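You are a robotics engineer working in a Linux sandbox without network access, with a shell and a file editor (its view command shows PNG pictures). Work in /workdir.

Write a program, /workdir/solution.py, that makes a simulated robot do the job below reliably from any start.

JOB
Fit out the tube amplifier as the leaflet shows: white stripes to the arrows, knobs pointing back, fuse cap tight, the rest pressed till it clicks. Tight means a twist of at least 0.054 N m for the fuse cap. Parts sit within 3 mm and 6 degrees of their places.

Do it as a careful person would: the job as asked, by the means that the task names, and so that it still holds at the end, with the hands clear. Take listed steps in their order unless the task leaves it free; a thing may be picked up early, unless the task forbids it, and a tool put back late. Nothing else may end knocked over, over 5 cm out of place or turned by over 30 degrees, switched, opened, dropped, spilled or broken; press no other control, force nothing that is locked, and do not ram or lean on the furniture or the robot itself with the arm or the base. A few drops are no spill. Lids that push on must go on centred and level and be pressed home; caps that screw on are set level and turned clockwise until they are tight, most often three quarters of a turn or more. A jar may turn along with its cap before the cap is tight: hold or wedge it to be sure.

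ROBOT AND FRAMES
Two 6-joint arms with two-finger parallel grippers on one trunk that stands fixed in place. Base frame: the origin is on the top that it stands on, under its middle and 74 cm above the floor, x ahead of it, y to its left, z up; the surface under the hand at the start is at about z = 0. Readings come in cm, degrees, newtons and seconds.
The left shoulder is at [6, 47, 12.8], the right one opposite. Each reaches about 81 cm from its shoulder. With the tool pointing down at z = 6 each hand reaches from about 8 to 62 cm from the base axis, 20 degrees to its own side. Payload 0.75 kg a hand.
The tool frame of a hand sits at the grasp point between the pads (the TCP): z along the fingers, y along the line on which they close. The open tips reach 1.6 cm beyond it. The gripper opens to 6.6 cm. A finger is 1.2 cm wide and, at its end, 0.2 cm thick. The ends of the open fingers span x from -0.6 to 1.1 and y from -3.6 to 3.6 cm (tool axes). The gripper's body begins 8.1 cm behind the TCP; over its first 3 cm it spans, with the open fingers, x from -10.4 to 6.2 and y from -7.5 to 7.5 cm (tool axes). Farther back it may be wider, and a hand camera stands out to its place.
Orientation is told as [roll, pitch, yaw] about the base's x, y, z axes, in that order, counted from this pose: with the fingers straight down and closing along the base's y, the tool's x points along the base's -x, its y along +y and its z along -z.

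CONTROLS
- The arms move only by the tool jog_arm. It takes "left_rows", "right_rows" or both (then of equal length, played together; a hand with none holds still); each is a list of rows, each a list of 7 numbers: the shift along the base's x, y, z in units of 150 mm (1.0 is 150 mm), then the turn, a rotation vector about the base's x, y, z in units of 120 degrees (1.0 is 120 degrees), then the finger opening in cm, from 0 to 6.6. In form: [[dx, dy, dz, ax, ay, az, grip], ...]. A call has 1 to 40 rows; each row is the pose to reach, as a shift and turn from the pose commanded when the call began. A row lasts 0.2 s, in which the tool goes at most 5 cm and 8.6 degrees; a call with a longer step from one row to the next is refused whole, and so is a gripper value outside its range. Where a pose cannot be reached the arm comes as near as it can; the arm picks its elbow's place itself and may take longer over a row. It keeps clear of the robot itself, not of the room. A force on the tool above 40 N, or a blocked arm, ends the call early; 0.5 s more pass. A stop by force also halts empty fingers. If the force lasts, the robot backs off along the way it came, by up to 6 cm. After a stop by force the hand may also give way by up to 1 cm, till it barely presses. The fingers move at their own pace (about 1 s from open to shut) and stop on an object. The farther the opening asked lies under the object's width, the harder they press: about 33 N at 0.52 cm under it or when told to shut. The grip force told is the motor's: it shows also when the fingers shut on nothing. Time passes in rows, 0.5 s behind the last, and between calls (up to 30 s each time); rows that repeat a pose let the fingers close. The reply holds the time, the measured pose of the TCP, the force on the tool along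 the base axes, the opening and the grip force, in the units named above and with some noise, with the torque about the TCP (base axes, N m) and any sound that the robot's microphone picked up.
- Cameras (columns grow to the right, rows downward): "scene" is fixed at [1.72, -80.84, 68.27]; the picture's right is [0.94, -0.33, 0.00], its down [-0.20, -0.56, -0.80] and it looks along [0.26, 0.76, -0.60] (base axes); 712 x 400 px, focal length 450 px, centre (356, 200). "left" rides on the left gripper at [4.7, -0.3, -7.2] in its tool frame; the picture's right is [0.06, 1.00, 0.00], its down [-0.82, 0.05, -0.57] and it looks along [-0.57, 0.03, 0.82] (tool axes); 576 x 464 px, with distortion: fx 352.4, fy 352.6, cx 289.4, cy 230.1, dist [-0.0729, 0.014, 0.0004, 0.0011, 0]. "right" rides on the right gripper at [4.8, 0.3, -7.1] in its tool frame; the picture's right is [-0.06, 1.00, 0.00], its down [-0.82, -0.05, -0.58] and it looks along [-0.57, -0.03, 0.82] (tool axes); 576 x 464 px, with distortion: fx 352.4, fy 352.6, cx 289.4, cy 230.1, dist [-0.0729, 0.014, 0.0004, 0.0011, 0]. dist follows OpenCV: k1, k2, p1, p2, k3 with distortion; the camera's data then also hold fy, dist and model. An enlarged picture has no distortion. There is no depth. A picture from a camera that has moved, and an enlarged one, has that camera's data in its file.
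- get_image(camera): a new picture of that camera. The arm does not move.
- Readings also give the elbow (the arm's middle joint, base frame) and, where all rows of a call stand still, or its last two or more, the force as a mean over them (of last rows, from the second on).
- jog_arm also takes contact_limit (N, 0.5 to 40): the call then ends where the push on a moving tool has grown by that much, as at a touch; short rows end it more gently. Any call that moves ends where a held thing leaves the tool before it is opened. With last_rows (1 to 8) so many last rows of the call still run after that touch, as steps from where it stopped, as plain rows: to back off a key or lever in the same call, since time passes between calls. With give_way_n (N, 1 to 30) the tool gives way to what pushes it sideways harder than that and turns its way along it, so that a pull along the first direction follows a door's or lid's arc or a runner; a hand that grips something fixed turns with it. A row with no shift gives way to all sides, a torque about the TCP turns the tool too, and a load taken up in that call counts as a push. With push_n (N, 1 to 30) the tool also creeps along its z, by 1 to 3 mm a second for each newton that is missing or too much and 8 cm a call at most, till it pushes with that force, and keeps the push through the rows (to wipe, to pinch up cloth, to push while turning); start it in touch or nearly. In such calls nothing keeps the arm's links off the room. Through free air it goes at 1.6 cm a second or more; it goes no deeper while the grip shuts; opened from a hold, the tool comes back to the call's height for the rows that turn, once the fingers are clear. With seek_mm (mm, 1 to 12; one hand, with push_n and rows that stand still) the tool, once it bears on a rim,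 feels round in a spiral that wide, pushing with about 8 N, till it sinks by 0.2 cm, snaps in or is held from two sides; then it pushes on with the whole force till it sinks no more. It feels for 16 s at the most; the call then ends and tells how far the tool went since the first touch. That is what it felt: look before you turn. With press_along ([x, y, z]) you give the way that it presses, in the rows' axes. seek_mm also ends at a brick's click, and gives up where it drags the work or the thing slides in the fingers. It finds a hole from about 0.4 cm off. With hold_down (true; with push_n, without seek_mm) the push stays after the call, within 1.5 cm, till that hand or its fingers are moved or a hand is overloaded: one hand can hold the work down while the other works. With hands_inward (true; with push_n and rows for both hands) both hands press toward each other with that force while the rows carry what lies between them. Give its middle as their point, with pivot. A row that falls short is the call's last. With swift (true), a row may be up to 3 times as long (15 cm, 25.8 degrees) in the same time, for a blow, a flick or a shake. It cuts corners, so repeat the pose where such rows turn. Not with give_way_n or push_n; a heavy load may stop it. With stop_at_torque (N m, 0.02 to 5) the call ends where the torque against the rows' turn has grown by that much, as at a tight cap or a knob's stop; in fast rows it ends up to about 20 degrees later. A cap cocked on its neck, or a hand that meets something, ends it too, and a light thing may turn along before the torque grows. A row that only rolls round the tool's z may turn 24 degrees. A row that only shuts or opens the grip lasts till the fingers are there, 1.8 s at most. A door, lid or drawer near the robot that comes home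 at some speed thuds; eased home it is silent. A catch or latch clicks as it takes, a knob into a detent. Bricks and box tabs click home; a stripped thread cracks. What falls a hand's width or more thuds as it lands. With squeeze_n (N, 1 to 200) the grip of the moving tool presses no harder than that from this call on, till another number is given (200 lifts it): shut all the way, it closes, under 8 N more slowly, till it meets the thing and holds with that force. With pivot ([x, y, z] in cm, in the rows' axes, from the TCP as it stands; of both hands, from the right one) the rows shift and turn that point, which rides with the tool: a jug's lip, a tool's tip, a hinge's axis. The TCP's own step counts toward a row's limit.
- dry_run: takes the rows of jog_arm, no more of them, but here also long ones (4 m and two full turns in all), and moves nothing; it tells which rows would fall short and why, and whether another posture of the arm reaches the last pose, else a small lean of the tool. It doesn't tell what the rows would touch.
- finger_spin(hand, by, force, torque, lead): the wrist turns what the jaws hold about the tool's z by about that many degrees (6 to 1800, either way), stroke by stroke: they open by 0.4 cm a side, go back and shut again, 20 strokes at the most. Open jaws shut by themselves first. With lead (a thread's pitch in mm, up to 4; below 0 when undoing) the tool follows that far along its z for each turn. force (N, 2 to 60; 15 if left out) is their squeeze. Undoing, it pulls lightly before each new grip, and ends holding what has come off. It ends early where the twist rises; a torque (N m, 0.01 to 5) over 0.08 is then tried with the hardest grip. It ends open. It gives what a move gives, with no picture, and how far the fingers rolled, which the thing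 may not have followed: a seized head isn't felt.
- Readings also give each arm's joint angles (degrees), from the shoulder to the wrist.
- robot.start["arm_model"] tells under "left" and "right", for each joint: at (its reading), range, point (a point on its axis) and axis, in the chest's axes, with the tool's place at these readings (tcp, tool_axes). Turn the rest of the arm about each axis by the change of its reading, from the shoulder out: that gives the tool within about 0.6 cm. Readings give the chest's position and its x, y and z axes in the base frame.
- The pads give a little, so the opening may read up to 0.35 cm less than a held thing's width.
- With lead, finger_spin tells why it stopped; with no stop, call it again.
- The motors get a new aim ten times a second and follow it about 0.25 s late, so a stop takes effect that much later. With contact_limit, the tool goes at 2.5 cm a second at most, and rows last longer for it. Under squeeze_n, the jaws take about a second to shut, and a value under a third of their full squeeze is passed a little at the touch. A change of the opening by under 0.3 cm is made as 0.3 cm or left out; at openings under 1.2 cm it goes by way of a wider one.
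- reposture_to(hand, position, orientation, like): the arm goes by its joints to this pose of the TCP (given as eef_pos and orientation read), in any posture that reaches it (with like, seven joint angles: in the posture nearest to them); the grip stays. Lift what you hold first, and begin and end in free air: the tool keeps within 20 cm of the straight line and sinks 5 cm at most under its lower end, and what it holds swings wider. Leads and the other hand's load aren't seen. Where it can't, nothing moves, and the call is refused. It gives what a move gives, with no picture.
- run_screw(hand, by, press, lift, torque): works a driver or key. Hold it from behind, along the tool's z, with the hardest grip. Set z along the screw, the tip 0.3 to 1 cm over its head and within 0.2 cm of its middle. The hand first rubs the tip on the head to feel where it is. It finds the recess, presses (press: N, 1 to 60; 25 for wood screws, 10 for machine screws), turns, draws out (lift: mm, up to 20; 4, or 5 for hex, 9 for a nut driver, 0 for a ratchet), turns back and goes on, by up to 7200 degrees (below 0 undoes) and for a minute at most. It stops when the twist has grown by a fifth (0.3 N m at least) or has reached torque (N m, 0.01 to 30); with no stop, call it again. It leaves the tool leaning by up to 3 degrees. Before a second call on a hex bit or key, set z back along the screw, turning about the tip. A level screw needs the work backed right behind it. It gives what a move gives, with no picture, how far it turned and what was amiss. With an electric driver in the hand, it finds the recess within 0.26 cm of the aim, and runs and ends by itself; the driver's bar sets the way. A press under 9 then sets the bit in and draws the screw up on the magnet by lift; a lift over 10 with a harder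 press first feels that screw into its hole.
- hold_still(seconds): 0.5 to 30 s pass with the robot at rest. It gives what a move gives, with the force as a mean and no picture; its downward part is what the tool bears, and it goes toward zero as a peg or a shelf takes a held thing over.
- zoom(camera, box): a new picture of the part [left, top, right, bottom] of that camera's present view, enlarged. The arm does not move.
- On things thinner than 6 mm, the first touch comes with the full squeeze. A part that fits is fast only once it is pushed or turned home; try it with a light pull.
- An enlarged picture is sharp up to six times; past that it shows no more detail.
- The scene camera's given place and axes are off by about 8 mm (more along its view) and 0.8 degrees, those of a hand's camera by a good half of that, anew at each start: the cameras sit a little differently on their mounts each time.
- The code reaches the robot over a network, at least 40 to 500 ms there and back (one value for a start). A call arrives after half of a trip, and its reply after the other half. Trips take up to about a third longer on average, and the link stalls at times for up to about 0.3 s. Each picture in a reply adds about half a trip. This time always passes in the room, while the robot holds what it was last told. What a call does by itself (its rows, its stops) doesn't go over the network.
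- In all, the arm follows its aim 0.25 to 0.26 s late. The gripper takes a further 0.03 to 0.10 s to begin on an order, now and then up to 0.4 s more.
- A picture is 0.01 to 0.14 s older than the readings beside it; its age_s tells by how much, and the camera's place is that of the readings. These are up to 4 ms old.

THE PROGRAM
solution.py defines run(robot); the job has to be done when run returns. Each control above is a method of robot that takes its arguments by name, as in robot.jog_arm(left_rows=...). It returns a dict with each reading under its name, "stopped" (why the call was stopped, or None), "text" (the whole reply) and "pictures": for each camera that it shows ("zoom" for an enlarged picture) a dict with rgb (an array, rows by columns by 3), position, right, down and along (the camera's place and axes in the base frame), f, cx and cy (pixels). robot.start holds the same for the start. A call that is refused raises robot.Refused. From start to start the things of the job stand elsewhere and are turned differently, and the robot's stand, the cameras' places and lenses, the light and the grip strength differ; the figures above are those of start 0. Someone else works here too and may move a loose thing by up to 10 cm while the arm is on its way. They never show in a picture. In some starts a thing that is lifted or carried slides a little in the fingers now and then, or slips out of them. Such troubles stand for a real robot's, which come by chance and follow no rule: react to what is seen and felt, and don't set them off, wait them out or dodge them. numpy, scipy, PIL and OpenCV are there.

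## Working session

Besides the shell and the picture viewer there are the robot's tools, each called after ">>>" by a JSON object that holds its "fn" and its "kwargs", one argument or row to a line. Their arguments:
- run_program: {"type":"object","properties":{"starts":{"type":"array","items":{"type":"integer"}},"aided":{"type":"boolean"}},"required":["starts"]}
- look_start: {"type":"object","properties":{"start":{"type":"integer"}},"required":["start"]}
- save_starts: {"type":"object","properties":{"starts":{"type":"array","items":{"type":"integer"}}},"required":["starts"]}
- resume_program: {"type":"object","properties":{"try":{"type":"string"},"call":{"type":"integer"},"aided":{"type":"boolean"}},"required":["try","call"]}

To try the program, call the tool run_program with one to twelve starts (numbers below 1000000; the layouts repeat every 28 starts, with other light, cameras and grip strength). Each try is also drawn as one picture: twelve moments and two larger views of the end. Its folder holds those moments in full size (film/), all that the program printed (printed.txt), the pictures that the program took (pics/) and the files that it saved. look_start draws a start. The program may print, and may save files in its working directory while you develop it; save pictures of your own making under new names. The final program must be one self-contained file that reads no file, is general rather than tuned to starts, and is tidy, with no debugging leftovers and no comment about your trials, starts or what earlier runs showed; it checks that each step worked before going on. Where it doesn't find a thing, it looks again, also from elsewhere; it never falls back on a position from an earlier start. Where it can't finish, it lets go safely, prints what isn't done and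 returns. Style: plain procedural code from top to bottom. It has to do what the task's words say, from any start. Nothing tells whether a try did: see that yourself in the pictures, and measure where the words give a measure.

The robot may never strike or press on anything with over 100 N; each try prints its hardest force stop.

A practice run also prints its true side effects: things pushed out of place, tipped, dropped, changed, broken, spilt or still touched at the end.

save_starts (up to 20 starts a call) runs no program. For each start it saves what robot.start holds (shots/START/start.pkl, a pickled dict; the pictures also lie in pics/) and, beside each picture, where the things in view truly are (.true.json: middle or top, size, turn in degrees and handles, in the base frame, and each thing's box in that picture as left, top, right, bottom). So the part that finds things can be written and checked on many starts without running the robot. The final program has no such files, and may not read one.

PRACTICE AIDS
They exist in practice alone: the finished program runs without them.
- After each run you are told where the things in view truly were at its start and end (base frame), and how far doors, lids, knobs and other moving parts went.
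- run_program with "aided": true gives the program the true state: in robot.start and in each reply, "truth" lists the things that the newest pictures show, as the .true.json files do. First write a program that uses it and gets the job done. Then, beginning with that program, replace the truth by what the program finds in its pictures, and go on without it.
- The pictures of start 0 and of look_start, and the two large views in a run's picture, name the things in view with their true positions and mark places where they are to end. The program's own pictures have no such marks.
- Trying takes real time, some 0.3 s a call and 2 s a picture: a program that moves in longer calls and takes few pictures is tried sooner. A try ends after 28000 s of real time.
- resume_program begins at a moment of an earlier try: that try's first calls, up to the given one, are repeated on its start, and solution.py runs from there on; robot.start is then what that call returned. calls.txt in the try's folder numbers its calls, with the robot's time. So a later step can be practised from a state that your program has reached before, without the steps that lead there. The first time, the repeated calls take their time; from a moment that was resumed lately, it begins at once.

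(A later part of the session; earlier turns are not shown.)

```bash
cd /workdir; cat src/04_pictures.py src/05_chassis.py src/06_parts.py
```

```text
# ---------------------------------------------------------------- pictures

def told_camera_pose(picture):
    axes = np.array([picture['right'], picture['down'], picture['along']]).T
    return frame(Rotation.from_matrix(axes).as_matrix(), picture['position'])


def camera_pose(hand, q):
    return tool_pose(hand, q) @ world[hand]['mount']


def project(picture, points, pose=None):
    """Pixels at which points in the base frame appear."""
    pose = picture['pose'] if pose is None else pose
    local = (np.asarray(points) - pose[:3, 3]) @ pose[:3, :3]
    depth = np.maximum(local[..., Z], 0.01)
    x, y = local[..., X] / depth, local[..., Y] / depth
    if 'dist' in picture:
        k1, k2, p1, p2, _ = picture['dist']
        square = np.minimum(x * x + y * y, 3)
        radial = 1 + k1 * square + k2 * square ** 2
        x, y = (x * radial + 2 * p1 * x * y + p2 * (square + 2 * x * x),
                y * radial + 2 * p2 * x * y + p1 * (square + 2 * y * y))
    return np.stack([picture['cx'] + picture['f'] * x, picture['cy'] + picture.get('fy', picture['f']) * y], -1)


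def inside(picture, pixels, border=1):
    height, width = picture['rgb'].shape[:2]
    return ((pixels[..., 0] >= border) & (pixels[..., 0] < width - 1 - border)
            & (pixels[..., 1] >= border) & (pixels[..., 1] < height - 1 - border))


def sample(image, pixels):
    """Image values at an array of pixel positions."""
    flat = np.clip(pixels, -9, 9999).reshape(-1, 2).astype(np.float32)
    padded = np.resize(flat, (len(flat) // 1024 + 1, 1024, 2))
    values = cv2.remap(image, padded, None, cv2.INTER_LINEAR, borderMode=cv2.BORDER_REPLICATE)
    return values.reshape((-1,) + image.shape[2:])[:len(flat)].reshape(pixels.shape[:-1] + image.shape[2:])


def take_picture(hand, around=None, radius=None):
    """A picture from a hand's camera, enlarged about a ball of the given centre and radius if there is one."""
    arm = world[hand]
    if around is None:
        picture = world['robot'].get_image(camera=hand)['pictures'][hand]
    else:
        pose = camera_pose(hand, arm['q'])
        size = np.array(arm['lens']['rgb'].shape[1::-1])
        half = np.clip(arm['lens']['f'] * radius / length(around - pose[:3, 3]) / size[1], 1 / 12, 1 / 2) * size
        middle = np.clip(project(arm['lens'], around, pose), half, size - half)
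        corners = np.r_[middle - half, middle + half].round().astype(int).tolist()
        picture = world['robot'].zoom(camera=hand, box=corners)['pictures']['zoom']
    picture = dict(picture, hand=hand, read=arm['q'])
    arm['q'] = place_picture(picture)
    return dict(picture, stance={h: (world[h]['q'], world[h]['width']) for h in HANDS})


def place_picture(picture):
    """Give a picture the joint positions that its camera's told pose stands for, and its true pose."""
    hand = picture['hand']
    told = shift(*-world[hand]['told_shift']) @ told_camera_pose(picture) @ inverse(world[hand]['told_mount'])
    picture['q'] = refine_joints(hand, picture['read'], told, (0.01 * DEG, 0.01))
    picture['pose'] = camera_pose(hand, picture['q'])
    return picture['q']


def cameras_looking(target, distance, slant, azimuth, roll):
    """Camera poses that have the target a little above the picture's middle, clear of the fingers."""
    return (shift(*target) @ turn(Z, azimuth) @ turn(Y, slant) @ shift(0, 0, distance) @ turn(Y, np.pi)
            @ turn(Z, roll) @ turn(X, -8 * DEG))


def viewpoints(hand, cameras, margin=2.0, other=True):
    """Those of the camera poses that the hand can take: their indices and joint positions."""
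    q, ok = joints_for(hand, cameras @ inverse(world[hand]['mount']))
    index = np.flatnonzero(ok)
    index = index[clearance(hand, q[index], surroundings(), OPEN, load_of(hand), other) > margin]
    return index, q[index]


def outline_mask(picture, balls, grow=0.0):
    """Pixels covered by the convex hull of some balls; those beside or behind the camera are left out."""
    pose = picture['pose']
    mask = np.zeros(picture['rgb'].shape[:2], np.uint8)
    angles = np.arange(0, 360, 30) * DEG
    sight = unit(balls[:, :3] - pose[:3, 3])
    across = unit(np.cross(sight, pose[:3, Y]))
    rims = balls[:, None, :3] + (balls[:, 3] + grow)[:, None, None] * (
        np.cos(angles)[:, None] * across[:, None] + np.sin(angles)[:, None] * np.cross(sight, across)[:, None])
    rims = rims[unit(rims - pose[:3, 3]) @ pose[:3, Z] > 0.3]
    if len(rims) > 2:
        cv2.fillConvexPoly(mask, cv2.convexHull(project(picture, rims).round().astype(np.int32)), 1)
    return mask > 0


def robot_mask(picture, grow=0.15):
    """Pixels in which the robot's fingers and arms hide the scene."""
    if 'robot' not in picture:
        picture['robot'] = np.zeros(picture['rgb'].shape[:2], bool)
        for hand, (q, width) in picture['stance'].items():
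            fingers = np.split(carry(tool_pose(hand, q), finger_balls(width)), 2)
            for finger in fingers:
                picture['robot'] |= outline_mask(picture, finger, grow)
            others = arm_balls(hand, q, width)[2 * len(fingers[0]):]
            for ball in others[len(BODY_BALLS) if hand == picture['hand'] else 0:]:
                picture['robot'] |= outline_mask(picture, ball[None], 1.0)
    return picture['robot']


# ---------------------------------------------------------------- the chassis
# Its frame lies on the table under its middle, x along it and y towards the back, where the transformers are.

DECK = 5.2
SOCKET_TOP = DECK + 1.35
OCTAL_SOCKETS = [(10, 7), (12.8, 0), (-0.4, 0), (6, 0)]
PREAMP_SOCKETS = [(-12.8, 0), (-6.8, 0)]
SHAFTS = [(-11.5, -6.4), (-4, -6.4)]
FUSE_HOLDER, PILOT_POST = (11.2, -6.6), (4, -6.6)
LABELS = [('PREAMP', -12.85, -2.1, 0.73), ('PREAMP', -6.825, -2.1, 0.73), ('POWER', -0.42, -2.79, 0.83),
          ('POWER', 5.97, -2.79, 0.83), ('RECTIFIER', 12.75, -2.79, 0.75), ('FILTER', 9.98, 4.225, 0.825),
          ('VOLUME', -11.54, -8.99, 0.833), ('TONE', -4.025, -8.99, 0.833), ('PILOT', 3.985, -8.99, 0.833),
          ('FUSE', 11.19, -8.99, 0.833)]
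LETTER_WIDTH = dict(A=72, C=72, E=66, F=61, I=27, L=61, M=83, N=72, O=77, P=66, R=72, S=66, T=61, U=72, V=66, W=94)
PLAN_SCALE = 20  # pixels per cm in the drawing of the deck


def lettering(word):
    """A word in bold capitals, 100 pixels to the em."""
    letters = []
    for letter in word:
        image = cv2.putText(np.zeros((130, 130), np.uint8), letter, (15, 100), cv2.FONT_HERSHEY_SIMPLEX, 3, 255, 15)
        x, y, w, h = cv2.boundingRect(image)
        side = 1 if letter in 'ATVW' else 7 if letter == 'I' else 5
        letters.append(np.pad(cv2.resize(image[y:y + h, x:x + w], (LETTER_WIDTH[letter] - 2 * side, 69)),
                              ((0, 0), (side, side))))
    return cv2.GaussianBlur(np.hstack(letters), (0, 0), 3)


def draw_deck():
    """The light marks on the deck from above; columns run along x and rows against y."""
    size = (32 * PLAN_SCALE + 1, 20 * PLAN_SCALE + 1)
    plan = np.zeros(size[::-1], np.uint8)

    def pixel(points):
        return np.array(points) * [PLAN_SCALE, -PLAN_SCALE] + [16 * PLAN_SCALE, 10 * PLAN_SCALE]

    def fill(points, shade=255):
        cv2.fillConvexPoly(plan, (pixel(points) * 16).round().astype(np.int32), shade, cv2.LINE_AA, 4)

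    def disc(centre, radius, shade):
        angles = np.arange(0, 360, 10) * DEG
        fill(np.add(centre, (radius - 0.03) * np.c_[np.cos(angles), np.sin(angles)]), shade)

    for word, x, y, em in LABELS:
        text, scale = lettering(word), em * PLAN_SCALE / 100
        place = np.c_[scale * np.eye(2), pixel((x, y)) - scale * (np.array(text.shape[::-1]) - 1) / 2]
        np.maximum(plan, cv2.warpAffine(text, place, size), out=plan)
    for (x, y), angle in itertools.product(SHAFTS, range(-120, 121, 30)):
        half, near, far = (0.04, 1.87, 2.2) if angle else (0.09, 1.84, 2.59)
        tick = [(-half, near, 0), (half, near, 0), (half, far, 0), (-half, far, 0)]
        fill(apply(shift(x - 0.015, y, 0) @ turn(Z, angle * DEG), tick)[:, :2])
    for x, y in OCTAL_SOCKETS:
        fill([(x - 0.33, y - 2.36), (x + 0.33, y - 2.36), (x, y - 1.79)])
        disc((x, y), 1.64, 230)
        disc((x, y), 0.48, 0)
        for angle in (22.5 + 45 * np.arange(8)) * DEG:
            disc((x + 0.8725 * np.cos(angle), y + 0.8725 * np.sin(angle)), 0.137, 0)
    for centre in PREAMP_SOCKETS:
        disc(centre, 1.23, 130)
        disc(centre, 0.7, 0)
    return cv2.GaussianBlur(plan.astype(np.float32), (0, 0), 0.9)


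def deck_marks(plan):
    """Pieces of the drawing that can be found again in pictures: their places and their patterns."""
    spots = [(x, y, DECK, 0.4 * em * len(word) if len(word) < 9 else 2.2, 0.4) for word, x, y, em in LABELS]
    spots += [(x, y, SOCKET_TOP, 1.15, 1.15) for x, y in OCTAL_SOCKETS]
    for x, y in SHAFTS:
        spots += [(x, y + 2.1, DECK, 1.35, 0.65), (x - 1.95, y, DECK, 0.45, 1.35), (x + 1.95, y, DECK, 0.45, 1.35)]
    marks = []
    for x, y, z, half_x, half_y in spots:
        size = (2 * int(half_x * PLAN_SCALE) + 1, 2 * int(half_y * PLAN_SCALE) + 1)
        marks.append((np.array([x, y, z]), cv2.getRectSubPix(plan, size, ((16 + x) * PLAN_SCALE, (10 - y) * PLAN_SCALE))))
    return marks


def from_above(picture, image, plane, half_size, scale, pose=None):
    """The image as seen square on to a plane, and which of its pixels are in the picture."""
    columns, rows = np.meshgrid(np.arange(-half_size[0], half_size[0] + 1), np.arange(half_size[1], -half_size[1] - 1, -1))
    pixels = project(picture, apply(plane, np.stack([columns, rows, 0 * rows], -1) / scale), pose)
    return sample(image, pixels), inside(picture, pixels)


def peak(scores):
    """Highest score and its position (column, row), to a fraction of a pixel; None on the border."""
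    row, column = np.unravel_index(scores.argmax(), scores.shape)
    if not (0 < row < scores.shape[0] - 1 and 0 < column < scores.shape[1] - 1):
        return scores.max(), None
    sides = np.array([scores[row, column - 1:column + 2], scores[row - 1:row + 2, column]])
    bend = np.minimum(sides[:, 0] - 2 * sides[:, 1] + sides[:, 2], -1e-9)
    return scores.max(), np.array([column, row]) + 0.5 * (sides[:, 0] - sides[:, 2]) / bend


def match_marks(picture, camera, search):
    """Marks of the deck and the pixels at which they are seen, for a camera pose in the chassis frame."""
    grey = picture['rgb'].astype(np.float32).mean(2)
    reach = int(search * PLAN_SCALE)
    places, pixels = [], []
    for place, pattern in world['marks']:
        half = np.array(pattern.shape[::-1]) // 2 + reach
        if not inside(picture, project(picture, place, camera), -search * picture['f'] / 25):
            continue
        patch, seen = from_above(picture, grey, shift(*place), half, PLAN_SCALE, camera)
        scores = cv2.matchTemplate(patch, pattern, cv2.TM_CCOEFF_NORMED)
        scores[cv2.matchTemplate(1 - seen.astype(np.float32), np.ones_like(pattern), cv2.TM_CCORR) > 0.5] = 0
        score, at = peak(scores)
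        if score > 0.62 and at is not None:
            places.append(place)
            pixels.append(project(picture, place + np.r_[(at - reach) * [1, -1], 0] / PLAN_SCALE, camera))
    return np.reshape(places, (-1, 3)), np.reshape(pixels, (-1, 2))


def fit_camera(picture, camera, places, pixels, doubt, noise):
    """The camera pose that explains the marks' pixels best, within a doubt (angle, distance) of the given one."""
    scale = np.repeat(doubt, 3)
    step = solve(lambda s: (project(picture, places, camera @ nudge(s * scale)) - pixels).ravel() / noise, 6)[0]
    return camera @ nudge(step * scale)


def read_marks(picture, camera, searches=(2.5, 0.8, 0.3)):
    """Close in on the deck's marks from a rough camera pose: gives the pose, the marks and their pixels."""
    for search in searches:
        places, pixels = match_marks(picture, camera, search)
        if len(places) < 4:
            return None
        misses = pixels - project(picture, places, camera)
        agree = length(misses[:, None] - misses) < 0.04 * picture['f']
        agree = agree[agree.sum(1).argmax()]
        noise = (0.4 + search) * picture['f'] / 350
        camera = fit_camera(picture, camera, places[agree], pixels[agree], (3 * DEG, 2), noise)
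    good = length(pixels - project(picture, places, camera)) < 1.2 * picture['f'] / 350
    return (camera, places[good], pixels[good]) if good.sum() >= 4 else None


def socket_discs(picture):
    """Places at which the picture shows something like the light disc of an octal socket."""
    scale, half, pose = 8, np.array([240, 240]), picture['pose']
    middle = pose[:3, 3] + pose[:3, Z] * (SOCKET_TOP - pose[Z, 3]) / min(pose[Z, Z], -0.3)
    plane = shift(middle[X], middle[Y], SOCKET_TOP)
    view, seen = from_above(picture, picture['rgb'].astype(np.float32).mean(2), plane, half, scale)
    light = np.log(cv2.GaussianBlur(view, (0, 0), 1) + 10)
    angles = np.arange(0, 360, 30) * DEG
    rims = [[np.roll(light, (radius * scale * way).round().astype(int), (0, 1)) for radius in (1.25, 2.1)]
            for way in np.c_[np.cos(angles), np.sin(angles)]]
    scores = cv2.GaussianBlur(np.sort([inner - outer for inner, outer in rims], 0)[1] * seen, (0, 0), 1.5)
    rows, columns = np.nonzero((scores > 0.12) & (scores == cv2.dilate(scores, np.ones((21, 21)))))
    best = np.argsort(-scores[rows, columns])[:6]
    return middle[:2] + (np.c_[columns, rows][best] - half) * [1, -1] / scale


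def guess_chassis(picture):
    """Chassis poses that put two or more sockets on discs in the picture, the likeliest first."""
    discs, sockets = socket_discs(picture), np.array(OCTAL_SOCKETS)
    guesses = []
    for (a, b), (c, d) in itertools.product(itertools.combinations(sockets, 2), itertools.permutations(discs, 2)):
        if abs(length(d - c) / length(b - a) - 1) < 0.12:
            pose = shift(*(c + d) / 2, 0) @ turn(Z, heading(d - c) - heading(b - a)) @ shift(*-(a + b) / 2, 0)
            misses = length(apply(pose, np.c_[sockets, np.zeros(4)])[:, None, :2] - discs).min(1)
            guesses.append((np.minimum(misses, 1.5).sum(), pose))
    return [pose for _, pose in sorted(guesses, key=lambda guess: guess[0])]


def find_chassis(pictures):
    """The chassis' pose from whichever of the pictures shows most of its marks, or None."""
    best, most = None, 7
    for picture in pictures:
        for guess in guess_chassis(picture)[:4]:
            found = read_marks(picture, inverse(guess) @ picture['pose'])
            if found is not None and len(found[1]) > most:
                best, most = level(picture['pose'] @ inverse(found[0]) @ shift(0, 0, DECK)), len(found[1])
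    return best


def level(pose):
    """The nearest pose that stands flat on the table."""
    return shift(pose[X, 3], pose[Y, 3], 0) @ turn(Z, heading(pose[:3, X]))


def calibrate(sightings):
    """Fit joint offsets, camera mounts, arm bases and the chassis' place to the marks seen; gives the misfit."""
    doubts = [np.array([1, 1, 1, 3, 3, 3]) * DEG, np.array([0.6 * DEG] * 3 + [0.35, 0.35, 0.8]),
              np.array([0.15 * DEG] * 3 + [0.1] * 3)]
    common_doubt, chassis_doubt = np.array([0.5 * DEG] * 2 + [0.5]), np.array([3 * DEG, 3, 3])
    chassis = world['chassis']

    def adopt(values):
        roll, pitch, height = values[36:39] * common_doubt
        for hand, own in zip(HANDS, values[:36].reshape(2, 3, 6) * doubts):
            arm, shoulder = world[hand], shift(*SHOULDER[hand])
            arm['offset'], arm['mount'] = own[0], arm['told_mount'] @ nudge(own[1])
            arm['base'] = nudge([roll, pitch, 0, 0, 0, height]) @ shoulder @ nudge(own[2]) @ inverse(shoulder)
        yaw, x, y = values[39:] * chassis_doubt
        world['chassis'] = chassis @ shift(x, y, 0) @ turn(Z, yaw)

    def residuals(values):
        adopt(values)
        misses = []
        for hand in HANDS:
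            own = [sighting for sighting in sightings if sighting[0]['hand'] == hand]
            cameras = inverse(world['chassis']) @ camera_pose(hand, np.reshape([p['q'] for p, _, _ in own], (-1, 6)))
            misses += [(project(picture, places, camera) - pixels).ravel() * 350 / picture['f'] / 0.4
                       for (picture, places, pixels), camera in zip(own, cameras)]
        return np.concatenate(misses)

    values = solve(residuals, 42, rounds=3, outlier=1e3)[0]
    values = solve(residuals, 42, rounds=4, start=values)[0]
    return 0.4 * np.percentile(np.abs(residuals(values)), 90)


def chassis_solids(chassis):
    solids = [box(chassis @ shift(0, 0, DECK / 2), (16, 10, DECK / 2)),
              box(chassis @ shift(-11.1, 7, 5.3), (3.7, 2.7, 5.3)), box(chassis @ shift(-0.7, 6.9, 6), (4.8, 2.9, 6))]
    posts = [(spot, 1.65, SOCKET_TOP) for spot in OCTAL_SOCKETS] + [(spot, 1.25, DECK + 0.8) for spot in PREAMP_SOCKETS]
    posts += [(spot, 0.35, DECK + 1.55) for spot in SHAFTS] + [(FUSE_HOLDER, 0.7, DECK + 2.05), (PILOT_POST, 0.6, DECK + 1)]
    return solids + [cylinder(chassis @ shift(x, y, 0), radius, DECK, top) for (x, y), radius, top in posts]


# ---------------------------------------------------------------- the parts
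# A part's frame lies in its seat, z up along its axis and x towards its white mark. Its outline runs
# from the bottom to the top as (height, radius, material of the stretch that begins there).

OCTAL_PLUG = [(-1.3, 0, None), (-1.3, 0.4, None), (-1.15, 0.98, None)]
OUTLINES = {
    'capacitor': OCTAL_PLUG + [(0, 0.98, 'black'), (0, 1.6, 'black'), (1.16, 1.6, 'blue'), (1.18, 1.73, 'blue'),
                               (6.75, 1.73, 'blue'), (7, 1.4, None), (7, 0, None)],
    'rectifier': OCTAL_PLUG + [(0, 0.98, 'brown'), (0, 1.64, 'brown'), (2.2, 1.64, 'glass'), (2.22, 1.5, 'glass'),
                               (5.2, 2.17, 'glass'), (6.2, 2.17, 'glass'), (8.2, 1.57, 'glass'), (9.4, 1.53, 'glass'),
                               (10.15, 1.05, 'glass'), (10.6, 0, None)],
    'power': OCTAL_PLUG + [(0, 0.98, 'black'), (0, 1.64, 'black'), (1.95, 1.64, 'glass'), (1.97, 1.53, 'glass'),
                           (7.1, 1.55, 'glass'), (7.85, 1.05, 'glass'), (8.3, 0, None)],
    'preamp': [(-0.7, 0, None), (-0.7, 0.6, None), (0, 0.6, 'glass'), (0, 0.9, 'glass'), (0.2, 1.04, 'glass'),
               (3.9, 1.04, 'glass'), (4.25, 0.75, 'glass'), (4.6, 0.15, None), (4.9, 0.12, None), (4.9, 0, None)],
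    'shield': [(0, 0, None), (0, 1.4, 'silver'), (6, 1.4, None), (6, 0, None)],
    'fuse': [(0, 0, 'silver'), (0, 0.3, 'silver'), (0.65, 0.31, 'glass'), (2.55, 0.31, 'silver'), (3.2, 0.3, 'silver'),
             (3.2, 0, None)],
    'cap': [(0, 0, 'black'), (0, 1.13, 'black'), (2.4, 1.13, 'black'), (2.58, 1.03, 'black'), (2.7, 0, None)],
    'jewel': [(0, 0, None), (0, 0.95, None), (1.1, 0.95, None), (1.1, 0.8, 'red'), (1.55, 0.67, 'red'), (1.83, 0.35, 'red'),
              (1.83, 0, None)],
    'knob': [(0, 0, 'maroon'), (0, 1.59, 'maroon'), (0.2, 1.59, 'maroon'), (0.55, 1.25, 'maroon'), (1.85, 1.12, 'maroon'),
             (2, 1, 'maroon'), (2, 0, None)],
}
MARKS = {  # the white mark's middle line from (height, radius) to (height, radius), and its width
    'capacitor': ((0.25, 1.64), (0.95, 1.64), 0.4), 'rectifier': ((0.3, 1.68), (1.9, 1.68), 0.4),
    'power': ((0.3, 1.68), (1.7, 1.68), 0.4), 'knob': ((2.03, 0.45), (2.03, 1.15), 0.24),
}
JOBS = [('capacitor', OCTAL_SOCKETS[0], DECK + 1.45), ('rectifier', OCTAL_SOCKETS[1], DECK + 1.45),
        ('power', OCTAL_SOCKETS[2], DECK + 1.45), ('power', OCTAL_SOCKETS[3], DECK + 1.45),
        ('preamp', PREAMP_SOCKETS[0], DECK + 0.8), ('preamp', PREAMP_SOCKETS[1], DECK + 0.8),
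        ('shield', PREAMP_SOCKETS[0], DECK), ('shield', PREAMP_SOCKETS[1], DECK),
        ('fuse', FUSE_HOLDER, DECK), ('cap', FUSE_HOLDER, DECK + 0.9), ('jewel', PILOT_POST, DECK + 0.2),
        ('knob', SHAFTS[0], DECK + 0.4), ('knob', SHAFTS[1], DECK + 0.4)]
ENTRY = {'capacitor': 1.25, 'rectifier': 1.25, 'power': 1.25, 'preamp': 0.7, 'shield': 5.7, 'fuse': 2.05, 'cap': 2.35,
         'jewel': 0.8, 'knob': 1.15}  # how high over its seat a part can first touch
BLOCK_HALF, BLOCK_TOP = (9.5, 7.2), 2.0
LEAFLET_LEAN = 36 * DEG


def outline(kind):
    """Heights and radii of the corners of a part's outline."""
    return np.array([corner[:2] for corner in OUTLINES[kind]], float).T


def radius_at(kind, height):
    heights, radii = outline(kind)
    return np.interp(height, heights + 1e-6 * np.arange(len(heights)), radii)


def middle_of(kind):
    return np.array([0, 0, outline(kind)[0][[0, -1]].mean()])


def size_of(kind):
    """Radius of the ball about the part's middle that holds it."""
    heights, radii = outline(kind)
    return np.hypot(heights - middle_of(kind)[Z], radii).max()


def part_solids(kind, pose):
    heights, radii = outline(kind)
    if kind == 'rectifier':
        return [cylinder(pose, radii.max(), heights[0], 7.8), cylinder(pose, radius_at(kind, 7.8), 7.8, heights[-1])]
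    return [cylinder(pose, radii.max(), heights[0], heights[-1])]


def part_balls(kind):
    heights, radii = outline(kind)
    along = np.arange(heights[0] + 0.3, heights[-1], 0.5)
    radius = np.minimum(radius_at(kind, along), np.minimum(along - heights[0], heights[-1] - along) + 0.1)
    return np.c_[0 * along, 0 * along, along, radius]


def rest_poses(kind):
    """The ways in which a part can rest on a level top, its middle over the origin; upright comes first."""
    heights, radii = outline(kind)
    corners = np.c_[np.r_[radii, -radii], np.r_[heights, heights] - middle_of(kind)[Z]]
    tilts = np.arange(0, 181) * DEG
    rise = (corners @ [np.sin(tilts), -np.cos(tilts)]).max(0)
    padded = np.r_[rise[1], rise, rise[-2]]
    stable = (rise <= padded[:-2]) & (rise <= padded[2:])
    return shift(0, 0, rise[stable]) @ turn(Y, tilts[stable]) @ shift(*-middle_of(kind))


def surface_of(kind):
    """Patches of a part's surface: their places, normals, areas and materials."""
    step = 0.2 + 0.1 * size_of(kind)
    patches = []
    for (low, inner, material), (high, outer, _) in zip(OUTLINES[kind], OUTLINES[kind][1:]):
        span = np.hypot(high - low, outer - inner)
        rings = int(round(span / step)) or int(span > 0.3)
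        for share in (np.arange(rings) + 0.5) / max(rings, 1):
            height, radius = low + share * (high - low), inner + share * (outer - inner)
            count = int(2 * np.pi * radius / step) + 3
            for angle in (np.arange(count) + len(patches) % 3 / 3) * 2 * np.pi / count:
                out = np.array([np.cos(angle), np.sin(angle)])
                patches.append((np.r_[radius * out, height], np.r_[(high - low) * out, inner - outer] / span,
                                2 * np.pi * radius * span / rings / count, material))
    return patches


def pose_of(part):
    return part['pose'] if part['holder'] is None else tool_pose(part['holder']) @ part['in_tool']


def seat_of(job):
    """Where a part is to end: stripes to the front, pointers to the back."""
    kind, (x, y), height = job
    return world['chassis'] @ shift(x, y, height) @ turn(Z, (90 if kind == 'knob' else -90) * DEG)


def turned_over(kind, pose):
    return pose @ shift(*middle_of(kind)) @ turn(X, np.pi) @ shift(*-middle_of(kind))
```

```bash
cd /workdir; cat src/07_finding.py src/08_fitting.py
```

```text
# ---------------------------------------------------------------- finding things by their colours
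# A colour is told as log(red / green), log(green / blue) and log(brightness), each less that of the wood.

MATERIALS = {
    'ground': ((0, -0.015, -0.1), (0.045, 0.045, 0.3)),
    'block': ((0, -0.15, -0.43), (0.05, 0.05, 0.22)),
    'paper': ((-0.18, -0.22, -0.1), (0.07, 0.08, 0.5)),
    'blue': ((-0.42, -0.62, -0.28), (0.1, 0.12, 0.3)),
    'black': ((-0.12, -0.2, -0.7), (0.065, 0.075, 0.2)),
    'brown': ((0.19, -0.1, -0.32), (0.07, 0.07, 0.25)),
    'glass': ((-0.16, -0.22, -0.2), (0.055, 0.065, 0.2)),
    'silver': ((-0.2, -0.31, 0.28), (0.08, 0.11, 0.25)),
    'maroon': ((0.04, -0.2, -0.58), (0.06, 0.06, 0.25)),
    'red': ((0.75, -0.2, -0.45), (0.2, 0.1, 0.3)),
}
LAYER = {material: layer for layer, material in enumerate(MATERIALS)}


def colours(picture, blur=0.8):
    red, green, blue = cv2.split(np.log(cv2.GaussianBlur(picture['rgb'].astype(np.float32), (0, 0), blur) + 4))
    brightness = (red + green + blue) / 3
    return cv2.merge([red - green, green - blue - 0.13 * brightness, brightness])


def learn_wood(hand, pictures):
    """Note the table's colour as this hand's camera shows it."""
    spots = np.c_[(*grid(np.arange(12, 45, 1.5), np.arange(-45, 45, 1.5), [0]),)]
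    seen = []
    for picture in pictures:
        if picture['hand'] == hand:
            pixels = project(picture, spots)
            seen.append(sample(colours(picture), pixels[inside(picture, pixels)]))
    seen = np.vstack(seen)
    world[hand]['wood'] = np.median(seen[seen[:, 1] > np.percentile(seen[:, 1], 75)], 0)


def against_wood(picture):
    """The picture's colours less that of the wood in it."""
    image, wood = colours(picture), world[picture['hand']]['wood']
    some = image[::4, ::4].reshape(-1, 3)
    for reach in (0.15, 0.08):
        alike = length(some[:, :2] - wood[:2]) < reach
        wood = np.median(some[alike], 0) if alike.mean() > 0.02 else np.r_[wood[:2], np.median(some[:, 2])]
    return image - wood.astype(np.float32)


def solid_mask(picture, solid, grow=0.2):
    """Pixels covered by a box or a cylinder."""
    if solid['round']:
        angle, z = grid(np.arange(0, 360, 30) * DEG, np.linspace(-1, 1, 5))
        corners = np.c_[np.cos(angle), np.sin(angle), z]
    else:
        corners = np.c_[(*grid(*[np.linspace(-1, 1, 5)] * 3),)]
    return outline_mask(picture, np.c_[apply(solid['pose'], corners * solid['half']), np.full(len(corners), grow)])


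def weigh_colours(picture, hidden_by):
    """For each pixel and material, from -100 to 100, how much it looks like it; 0 where the view is blocked."""
    image = against_wood(picture)
    likeness = [np.exp(-0.5 * np.square((image - np.float32(mean)) / np.float32(spread)).sum(-1))
                for mean, spread in MATERIALS.values()]
    if world['block'] is not None:
        on_block = solid_mask(picture, block_solid(world['block']))
        likeness[0] = np.where(on_block, np.maximum(likeness[0], likeness[LAYER['block']]), likeness[0])
    rivals = [0.01] + [2 * likeness[0] + 0.02] * (len(likeness) - 1)
    evidence = np.stack([200 * own / (own + rival) - 100 for own, rival in zip(likeness, rivals)], -1).astype(np.int8)
    hidden = robot_mask(picture).copy()
    for solid in hidden_by:
        hidden |= solid_mask(picture, solid)
    hidden[[0, -1]] = hidden[:, [0, -1]] = True
    evidence[hidden] = 0
    return dict(picture, evidence=evidence, open=~hidden, solids=list(hidden_by))


def pattern(patches, halo):
    """Patches as arrays, with a halo of bare ground at the given distance round the outline."""
    places, normals, areas, materials = (np.array(column) for column in zip(*patches))
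    known = np.array([material is not None for material in materials])
    around = np.arange(len(places) if halo else 0)
    layers = np.array([LAYER[material] for material in materials[known]] + [LAYER['ground']] * len(around))
    return {'places': np.float32(np.vstack([places[known], (places + halo * normals)[around]])),
            'normals': np.float32(np.vstack([normals[known], normals[around]])),
            'areas': np.float32(np.r_[areas[known], areas[around]]),
            'layers': layers, 'halo': np.arange(len(layers)) >= known.sum()}


def agreement(model, poses, views):
    """For each pose, from -1 to 1, how well the views bear out a pattern; it tends to 0 where little is seen."""
    total, seen, best_seen = np.zeros((3, len(poses), 2))
    sides = np.float32(np.c_[model['layers'] > 0, model['layers'] == 0])
    for view in views:
        near = np.flatnonzero(inside(view, project(view, poses[:, :3, 3]), -model.get('reach', 30)))
        for some in np.array_split(near, len(near) // 1000 + 1):
            local = np.float32(inverse(view['pose']) @ poses[some])
            places = apply(local, model['places']).astype(np.float32)
            facing = -(unit(places) * (model['normals'] @ np.swapaxes(local[:, :3, :3], 1, 2))).sum(-1)
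            weight = model['areas'] * np.where(model['halo'], np.maximum(1 - 3 * np.abs(facing), 0), np.maximum(facing, 0))
            whole = weight @ sides + 1e-9
            pixels = np.clip(project(view, places, np.eye(4, dtype=np.float32)) + 0.5, 0, np.array(view['open'].shape[::-1]) - 1)
            columns, rows = np.moveaxis(pixels.astype(int), -1, 0)
            total[some] += (weight * view['evidence'][rows, columns, model['layers']]) @ sides / whole / 100
            share = (weight * view['open'][rows, columns]) @ sides / whole
            seen[some] += share
            best_seen[some] = np.maximum(best_seen[some], share)
    return np.sort(total / (seen + 0.15) * np.minimum(best_seen / model.get('least_seen', (0.9, 0.6)), 1), 1) @ [0.7, 0.3]


def best_pose(model, poses, views, middle=(0, 0, 0), step=0.5):
    """The best of the poses after sliding and turning it on its top for a better fit, and its agreement."""
    if len(poses) == 0:
        return None, -1
    poses = poses[np.argsort(-agreement(model, poses, views))[:6]]
    for spread in step * 0.65 ** np.arange(6):
        poses = poses[np.arange(120) % len(poses)]
        x, y, spin = RANDOM.normal(0, spread, (3, len(poses))) * (np.arange(len(poses)) >= 6)
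        centre = apply(poses, middle).T
        poses = shift(centre[X] + x, centre[Y] + y, 0) @ turn(Z, spin * 0.2 / step * 0.5) @ shift(-centre[X], -centre[Y], 0) @ poses
        scores = agreement(model, poses, views)
        poses = poses[np.argsort(-scores)[:6]]
    return poses[0], scores.max()


def placed(spots, headings):
    """Poses at each of the spots, turned to each of the headings."""
    return (shift(*spots.T)[:, None] @ turn(Z, headings)).reshape(-1, 4, 4)


def block_solid(pose):
    return box(pose @ shift(0, 0, BLOCK_TOP / 2), (*BLOCK_HALF, BLOCK_TOP / 2))


def find_block(views):
    up = (0, 0, 1)
    patches = [((x, y, BLOCK_TOP), up, 1, 'block') if abs(x) < BLOCK_HALF[X] and abs(y) < BLOCK_HALF[Y] else ((x, y, 0), up, 1, 'ground')
               for x, y in zip(*grid(np.r_[-10.4, np.linspace(-9.1, 9.1, 9), 10.4], np.r_[-8.1, np.linspace(-6.8, 6.8, 7), 8.1]))]
    model = dict(pattern(patches, 0), reach=100)
    spots = np.c_[(*grid(np.arange(8, 58, 2), np.arange(-50, 51, 2), [0]),)]
    spots = spots[standing_out(spots + (0, 0, BLOCK_TOP), views, ['block']) > 0]
    return best_pose(model, placed(spots, np.arange(0, 180, 12) * DEG), views, step=1.0)


def find_leaflet(views):
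    """The pose of the leaflet's lower edge, and its agreement."""
    up, sheet = (0, 0, 1), turn(Y, LEAFLET_LEAN)
    patches = [(apply(sheet, (0, y, z)), -sheet[:3, X], 1, 'paper') for y, z in zip(*grid(np.linspace(-20, 20, 15), (0.6, 2, 5)))]
    patches += [((x, y, 0), up, 1, 'ground') for x, y in zip(*grid((-0.7, -2), np.linspace(-20, 20, 15)))]
    patches += [((x, y, 0), up, 1, 'ground') for x, y in zip(*grid((0, 0.5), (-26, -24, -22, 22, 24, 26)))]
    spots = np.c_[(*grid(np.arange(34, 68), np.arange(-27, 28, 3), [0]),)]
    return best_pose(dict(pattern(patches, 0), reach=200, least_seen=0.3), placed(spots, np.arange(-15, 16, 3) * DEG), views, step=1.0)


def standing_out(spots, views, materials):
    """For each spot, from -1 to 1, how much the views show one of the materials there."""
    total, seen = np.zeros(len(spots)), np.zeros(len(spots))
    for view in views:
        columns, rows = np.clip(project(view, spots) + 0.5, 0, np.array(view['open'].shape[::-1]) - 1).astype(int).T
        total += view['evidence'][rows, columns][:, [LAYER[material] for material in materials]].max(1) / 100
        seen += view['open'][rows, columns]
    return total / (seen + 0.25)


def find_resting(kind, views, spots):
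    """The likeliest pose of a part that rests over one of the spots, and its agreement."""
    model, found = pattern(surface_of(kind), 0.55), []
    materials = {corner[2] for corner in OUTLINES[kind]} - {None}
    spots = spots[gap_at(spots + (0, 0, 0.5), views[0]['solids']) > 0.3]
    on_block = distance_to(block_solid(world['block']), spots + (0, 0, 1)) < 0
    tops = spots + np.outer(on_block, (0, 0, BLOCK_TOP))
    for rest, tops in [(rest, tops) for rest in rest_poses(kind)] + [(np.eye(4), tops[on_block])]:
        tops = tops[standing_out(tops + apply(rest, middle_of(kind)), views, materials) > 0.05]
        lying = abs(rest[Z, Z]) < 0.99
        found.append(best_pose(model, placed(tops, np.arange(0, 360, 15 if lying else 360) * DEG) @ rest, views, middle_of(kind)))
    usual = np.array([pose is not None and (pose[Z, Z] > 0.99) == (size_of(kind) < 2.5) for pose, _ in found])
    return found[np.argmax([score for _, score in found] + 0.1 * usual)]


# ---------------------------------------------------------------- measuring parts by their edges

EDGE_STEP = 0.02  # cm between the samples across an edge


def contour(kind, eye):
    """Points on the edges that a part shows to an eye, and the edges' directions, all in the part's frame."""
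    corners, points, ways = OUTLINES[kind], [], []
    heights, radii = outline(kind)
    normals = unit(np.c_[np.diff(heights), -np.diff(radii)])
    aside, bearing, step = length(eye[:2]), heading(eye), 0.07 * size_of(kind)

    def add(height, radius, angle, rise, widen, around):
        out = np.c_[np.cos(angle), np.sin(angle), 0 * angle]
        points.append(np.reshape(radius, (-1, 1)) * out + np.outer(height, (0, 0, 1)))
        ways.append(widen * out + around * np.cross((0, 0, 1), out) + (0, 0, rise))

    limits = (normals[:, 0] * radii[:-1] + normals[:, 1] * (heights[:-1] - eye[Z])) / aside
    for i in np.flatnonzero(heights[:-1] >= 0):
        (outward, upward), span = normals[i], np.hypot(heights[i + 1] - heights[i], radii[i + 1] - radii[i])
        if abs(limits[i]) < outward and span > 0.3:
            count = int(span / step) + 1
            share, side = grid((np.arange(count) + 0.5) / count, (-1, 1))
            add(heights[i] + share * span * outward, radii[i] - share * span * upward,
                bearing + side * np.arccos(limits[i] / outward), outward, -upward, 0)
        if i > 0 and heights[i - 1] >= 0:
            angle = np.linspace(0, 2 * np.pi, int(2 * np.pi * radii[i] / step) + 1)[1:]
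            before, after = (normals[i - 1:i + 1, :1] * np.cos(angle) > limits[i - 1:i + 1, None])
            sharp = normals[i - 1] @ normals[i] < 0.5 or corners[i - 1][2] != corners[i][2]
            angle = angle[(before != after) | (before & sharp)]
            add(np.full(len(angle), heights[i]), radii[i], bearing + angle, 0, 0, 1)
    points, ways = np.vstack(points), np.vstack(ways)
    rays = points[:, None] + unit(eye - points)[:, None] * np.arange(0.2, 2 * size_of(kind), 0.2)[:, None]
    buried = (length(rays[..., :2]) < radius_at(kind, rays[..., Z]) - 0.04) & (rays[..., Z] > 0) & (rays[..., Z] < heights[-1] - 0.02)
    return points[~buried.any(1)], ways[~buried.any(1)]


def in_sight(picture, points, solids=()):
    """Which of the points the picture shows, with neither the robot's fingers nor a solid in front of them."""
    eye = picture['pose'][:3, 3]
    sight, far = unit(points - eye), length(points - eye)
    seen = inside(picture, project(picture, points), 4)
    for hand, (q, width) in picture['stance'].items():
        balls = carry(tool_pose(hand, q), finger_balls(width, dense=True)) if hand == picture['hand'] else np.vstack(
            [carry(tool_pose(hand, q), finger_balls(width, dense=True)), arm_balls(hand, q, width)])
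        along = sight @ (balls[:, :3] - eye).T
        aside = np.sqrt(np.maximum(np.square(balls[:, :3] - eye).sum(1) - along ** 2, 0))
        seen &= ~((aside < balls[:, 3] + 0.12) & (along > 0) & (along < far[:, None] + 0.5 * balls[:, 3])).any(1)
    rays = points[:, None] - sight[:, None] * np.arange(0.5, 16, 0.7)[:, None]
    return seen & (gap_at(rays, solids).min(1) > 0.05)


def edge_profiles(kind, pose, picture, reach, solids):
    """Across each edge point: how much it looks like an edge at each offset, and how offsets follow the pose."""
    points, ways = contour(kind, apply(inverse(pose), picture['pose'][:3, 3]))
    points, ways = apply(pose, points), ways @ pose[:3, :3].T
    seen = in_sight(picture, points, solids)
    points, ways = points[seen], ways[seen]
    sight = unit(points - picture['pose'][:3, 3])
    across = unit(np.cross(ways, sight))
    offsets, sideways = np.arange(-reach, reach + 1) * EDGE_STEP, np.linspace(-0.08, 0.08, 5)
    places = points[:, None, None] + offsets[:, None, None] * across[:, None, None] + sideways[:, None] * np.cross(sight, across)[:, None, None]
    profiles = sample(colours(picture) / np.float32([0.4, 0.5, 1]), project(picture, places)).mean(2)
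    slope = length(np.gradient(cv2.GaussianBlur(profiles, (7, 1), 1.2), axis=1)) / EDGE_STEP if len(points) else profiles[..., 0]
    slope = np.maximum(slope - 0.3 * cv2.blur(slope, (15, 1)), 0) if len(points) else slope
    return slope / (slope + 0.6), np.c_[np.cross(points - apply(pose, middle_of(kind)), across), across] / EDGE_STEP


def fit_edges(kind, pose, pictures, freedom, solids=()):
    """The pose that lays a part's edges best on those in the pictures, and how well they lie (0 to 1).

    Each row of `freedom` is one standard deviation of a way in which the pose may be off: a rotation
    vector about the part's middle and a shift, in base axes.
    """
    values, centre = np.zeros(len(freedom)), shift(*apply(pose, middle_of(kind)))

    def moved(values):
        return centre @ nudge(values @ freedom) @ inverse(centre) @ pose

    for spreads, reach in (((1, 0.6, 0.35, 0.2), 50), ((0.25, 0.15, 0.09, 0.05, 0.03), 20)):
        found = [edge_profiles(kind, moved(values), picture, reach, solids) for picture in pictures]
        strength, follow_pose = np.vstack([f[0] for f in found]), np.vstack([f[1] for f in found]) @ freedom.T
        if len(strength) < 12:
            return pose, 0.0
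        best, lines = np.zeros((1, len(values))), np.arange(len(strength))
        for spread in spreads:
            steps = best[np.arange(1500) % len(best)] + RANDOM.normal(0, spread, (1500, len(values))) * RANDOM.uniform(0, 1, (1500, 1)) ** 0.5
            smooth = cv2.GaussianBlur(strength, (31, 1), 0.5 + 2.5 * spread)
            scores = smooth[lines, np.clip(steps @ follow_pose.T + reach + 0.5, 0, 2 * reach).astype(int)].mean(1)
            best = steps[np.argsort(0.003 * np.square(values + steps).sum(1) - scores)[:20]]
        values = values + best[:5].mean(0)
    return moved(values), scores.max()


def free_on_top(doubt):
    """How the pose of a part that rests on a top may be off."""
    return np.diag([1 * DEG, 1 * DEG, doubt * 12 * DEG, doubt, doubt, 0.04])


def free_in_fingers(tool, doubt):
    """How the pose of a held part may be off: mostly by a slide or a swing between the pads."""
    return np.diag([1.5 * DEG, doubt * 20 * DEG, 1.5 * DEG, doubt, min(doubt, 0.12), doubt]) @ np.kron(np.eye(2), tool[:3, :3].T)


def find_mark(kind, pose, pictures, solids, most_aslant=75 * DEG):
    """The angle about the part's axis at which the pictures show its white mark, or None."""
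    (low, inner), (high, outer), width = MARKS[kind]
    angles, share, across = np.arange(360) * DEG, np.linspace(0, 1, 7), np.array([-0.85, -0.3, 0, 0.3, 0.85]) * width
    line = np.stack(np.broadcast_arrays((inner + share * (outer - inner))[:, None], across, (low + share * (high - low))[:, None]), -1)
    frames = pose @ turn(Z, angles)
    points = apply(frames, line.reshape(-1, 3)).reshape(360, 7, 5, 3)
    normals = frames[:, :3, :3] @ unit(np.array([high - low, 0, inner - outer]) * (1 if high > low else -1))
    total, weights, squarest = np.zeros((3, 360))
    for picture in pictures:
        light = sample(colours(picture)[..., 2], project(picture, points))
        contrast = np.median(light[..., 1:4].min(-1) - light[..., ::4].max(-1), 1)
        facing = (normals * unit(picture['pose'][:3, 3] - points[:, 3, 2])).sum(1)
        facing *= in_sight(picture, points[:, 3, 2], solids)
        weight = np.clip(facing - 0.25, 0, 0.4)
        total, weights, squarest = total + weight * contrast, weights + weight, np.maximum(squarest, facing)
    contrast = total / (weights + 0.05)
    if contrast.max() < 0.25 or squarest[contrast.argmax()] < np.cos(most_aslant):
        return None
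    near = (contrast > 0.5 * contrast.max()) & (np.abs(wrap(angles - angles[contrast.argmax()])) < 12 * DEG)
    return np.angle((contrast * np.exp(1j * angles))[near].sum())


def copper_stem(pose, pictures):
    """How plainly the pictures show the copper stem in the lower third of a preamp tube."""
    plain = []
    for picture in pictures:
        across = unit(np.cross(pose[:3, Z], picture['pose'][:3, 3] - pose[:3, 3]))
        points = apply(pose, np.outer(np.linspace(0.3, 1, 8), (0, 0, 1))) + np.linspace(-0.2, 0.2, 21)[:, None, None] * across
        redness = sample(colours(picture)[..., 0], project(picture, points)).mean(1)
        plain.append(redness.max() - np.median(redness))
    return np.mean(plain)


def small_hole(pose, pictures):
    """Above 0 where the pictures show a shield's small hole at its top, below 0 where it is at its bottom."""
    angles, vote = np.arange(0, 360, 15) * DEG, 0
    for picture, (height, way) in itertools.product(pictures, ((0, -1), (6, 1))):
        facing = way * pose[:3, Z] @ unit(picture['pose'][:3, 3] - apply(pose, (0, 0, height)))
        rings = apply(pose, [[(r * np.cos(a), r * np.sin(a), height) for a in angles] for r in (0.35, 0.75, 1.1)])
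        if facing > 0.3 and in_sight(picture, rings[1], standing_solids()).mean() > 0.8:
            shades = sample(colours(picture) / np.float32([0.4, 0.5, 1]), project(picture, rings))
            at_rim, beyond = length(np.median(np.diff(shades, axis=0), 1))
            vote += way * np.clip(at_rim - beyond - 0.12, -0.12, 0.12)
    return vote
```

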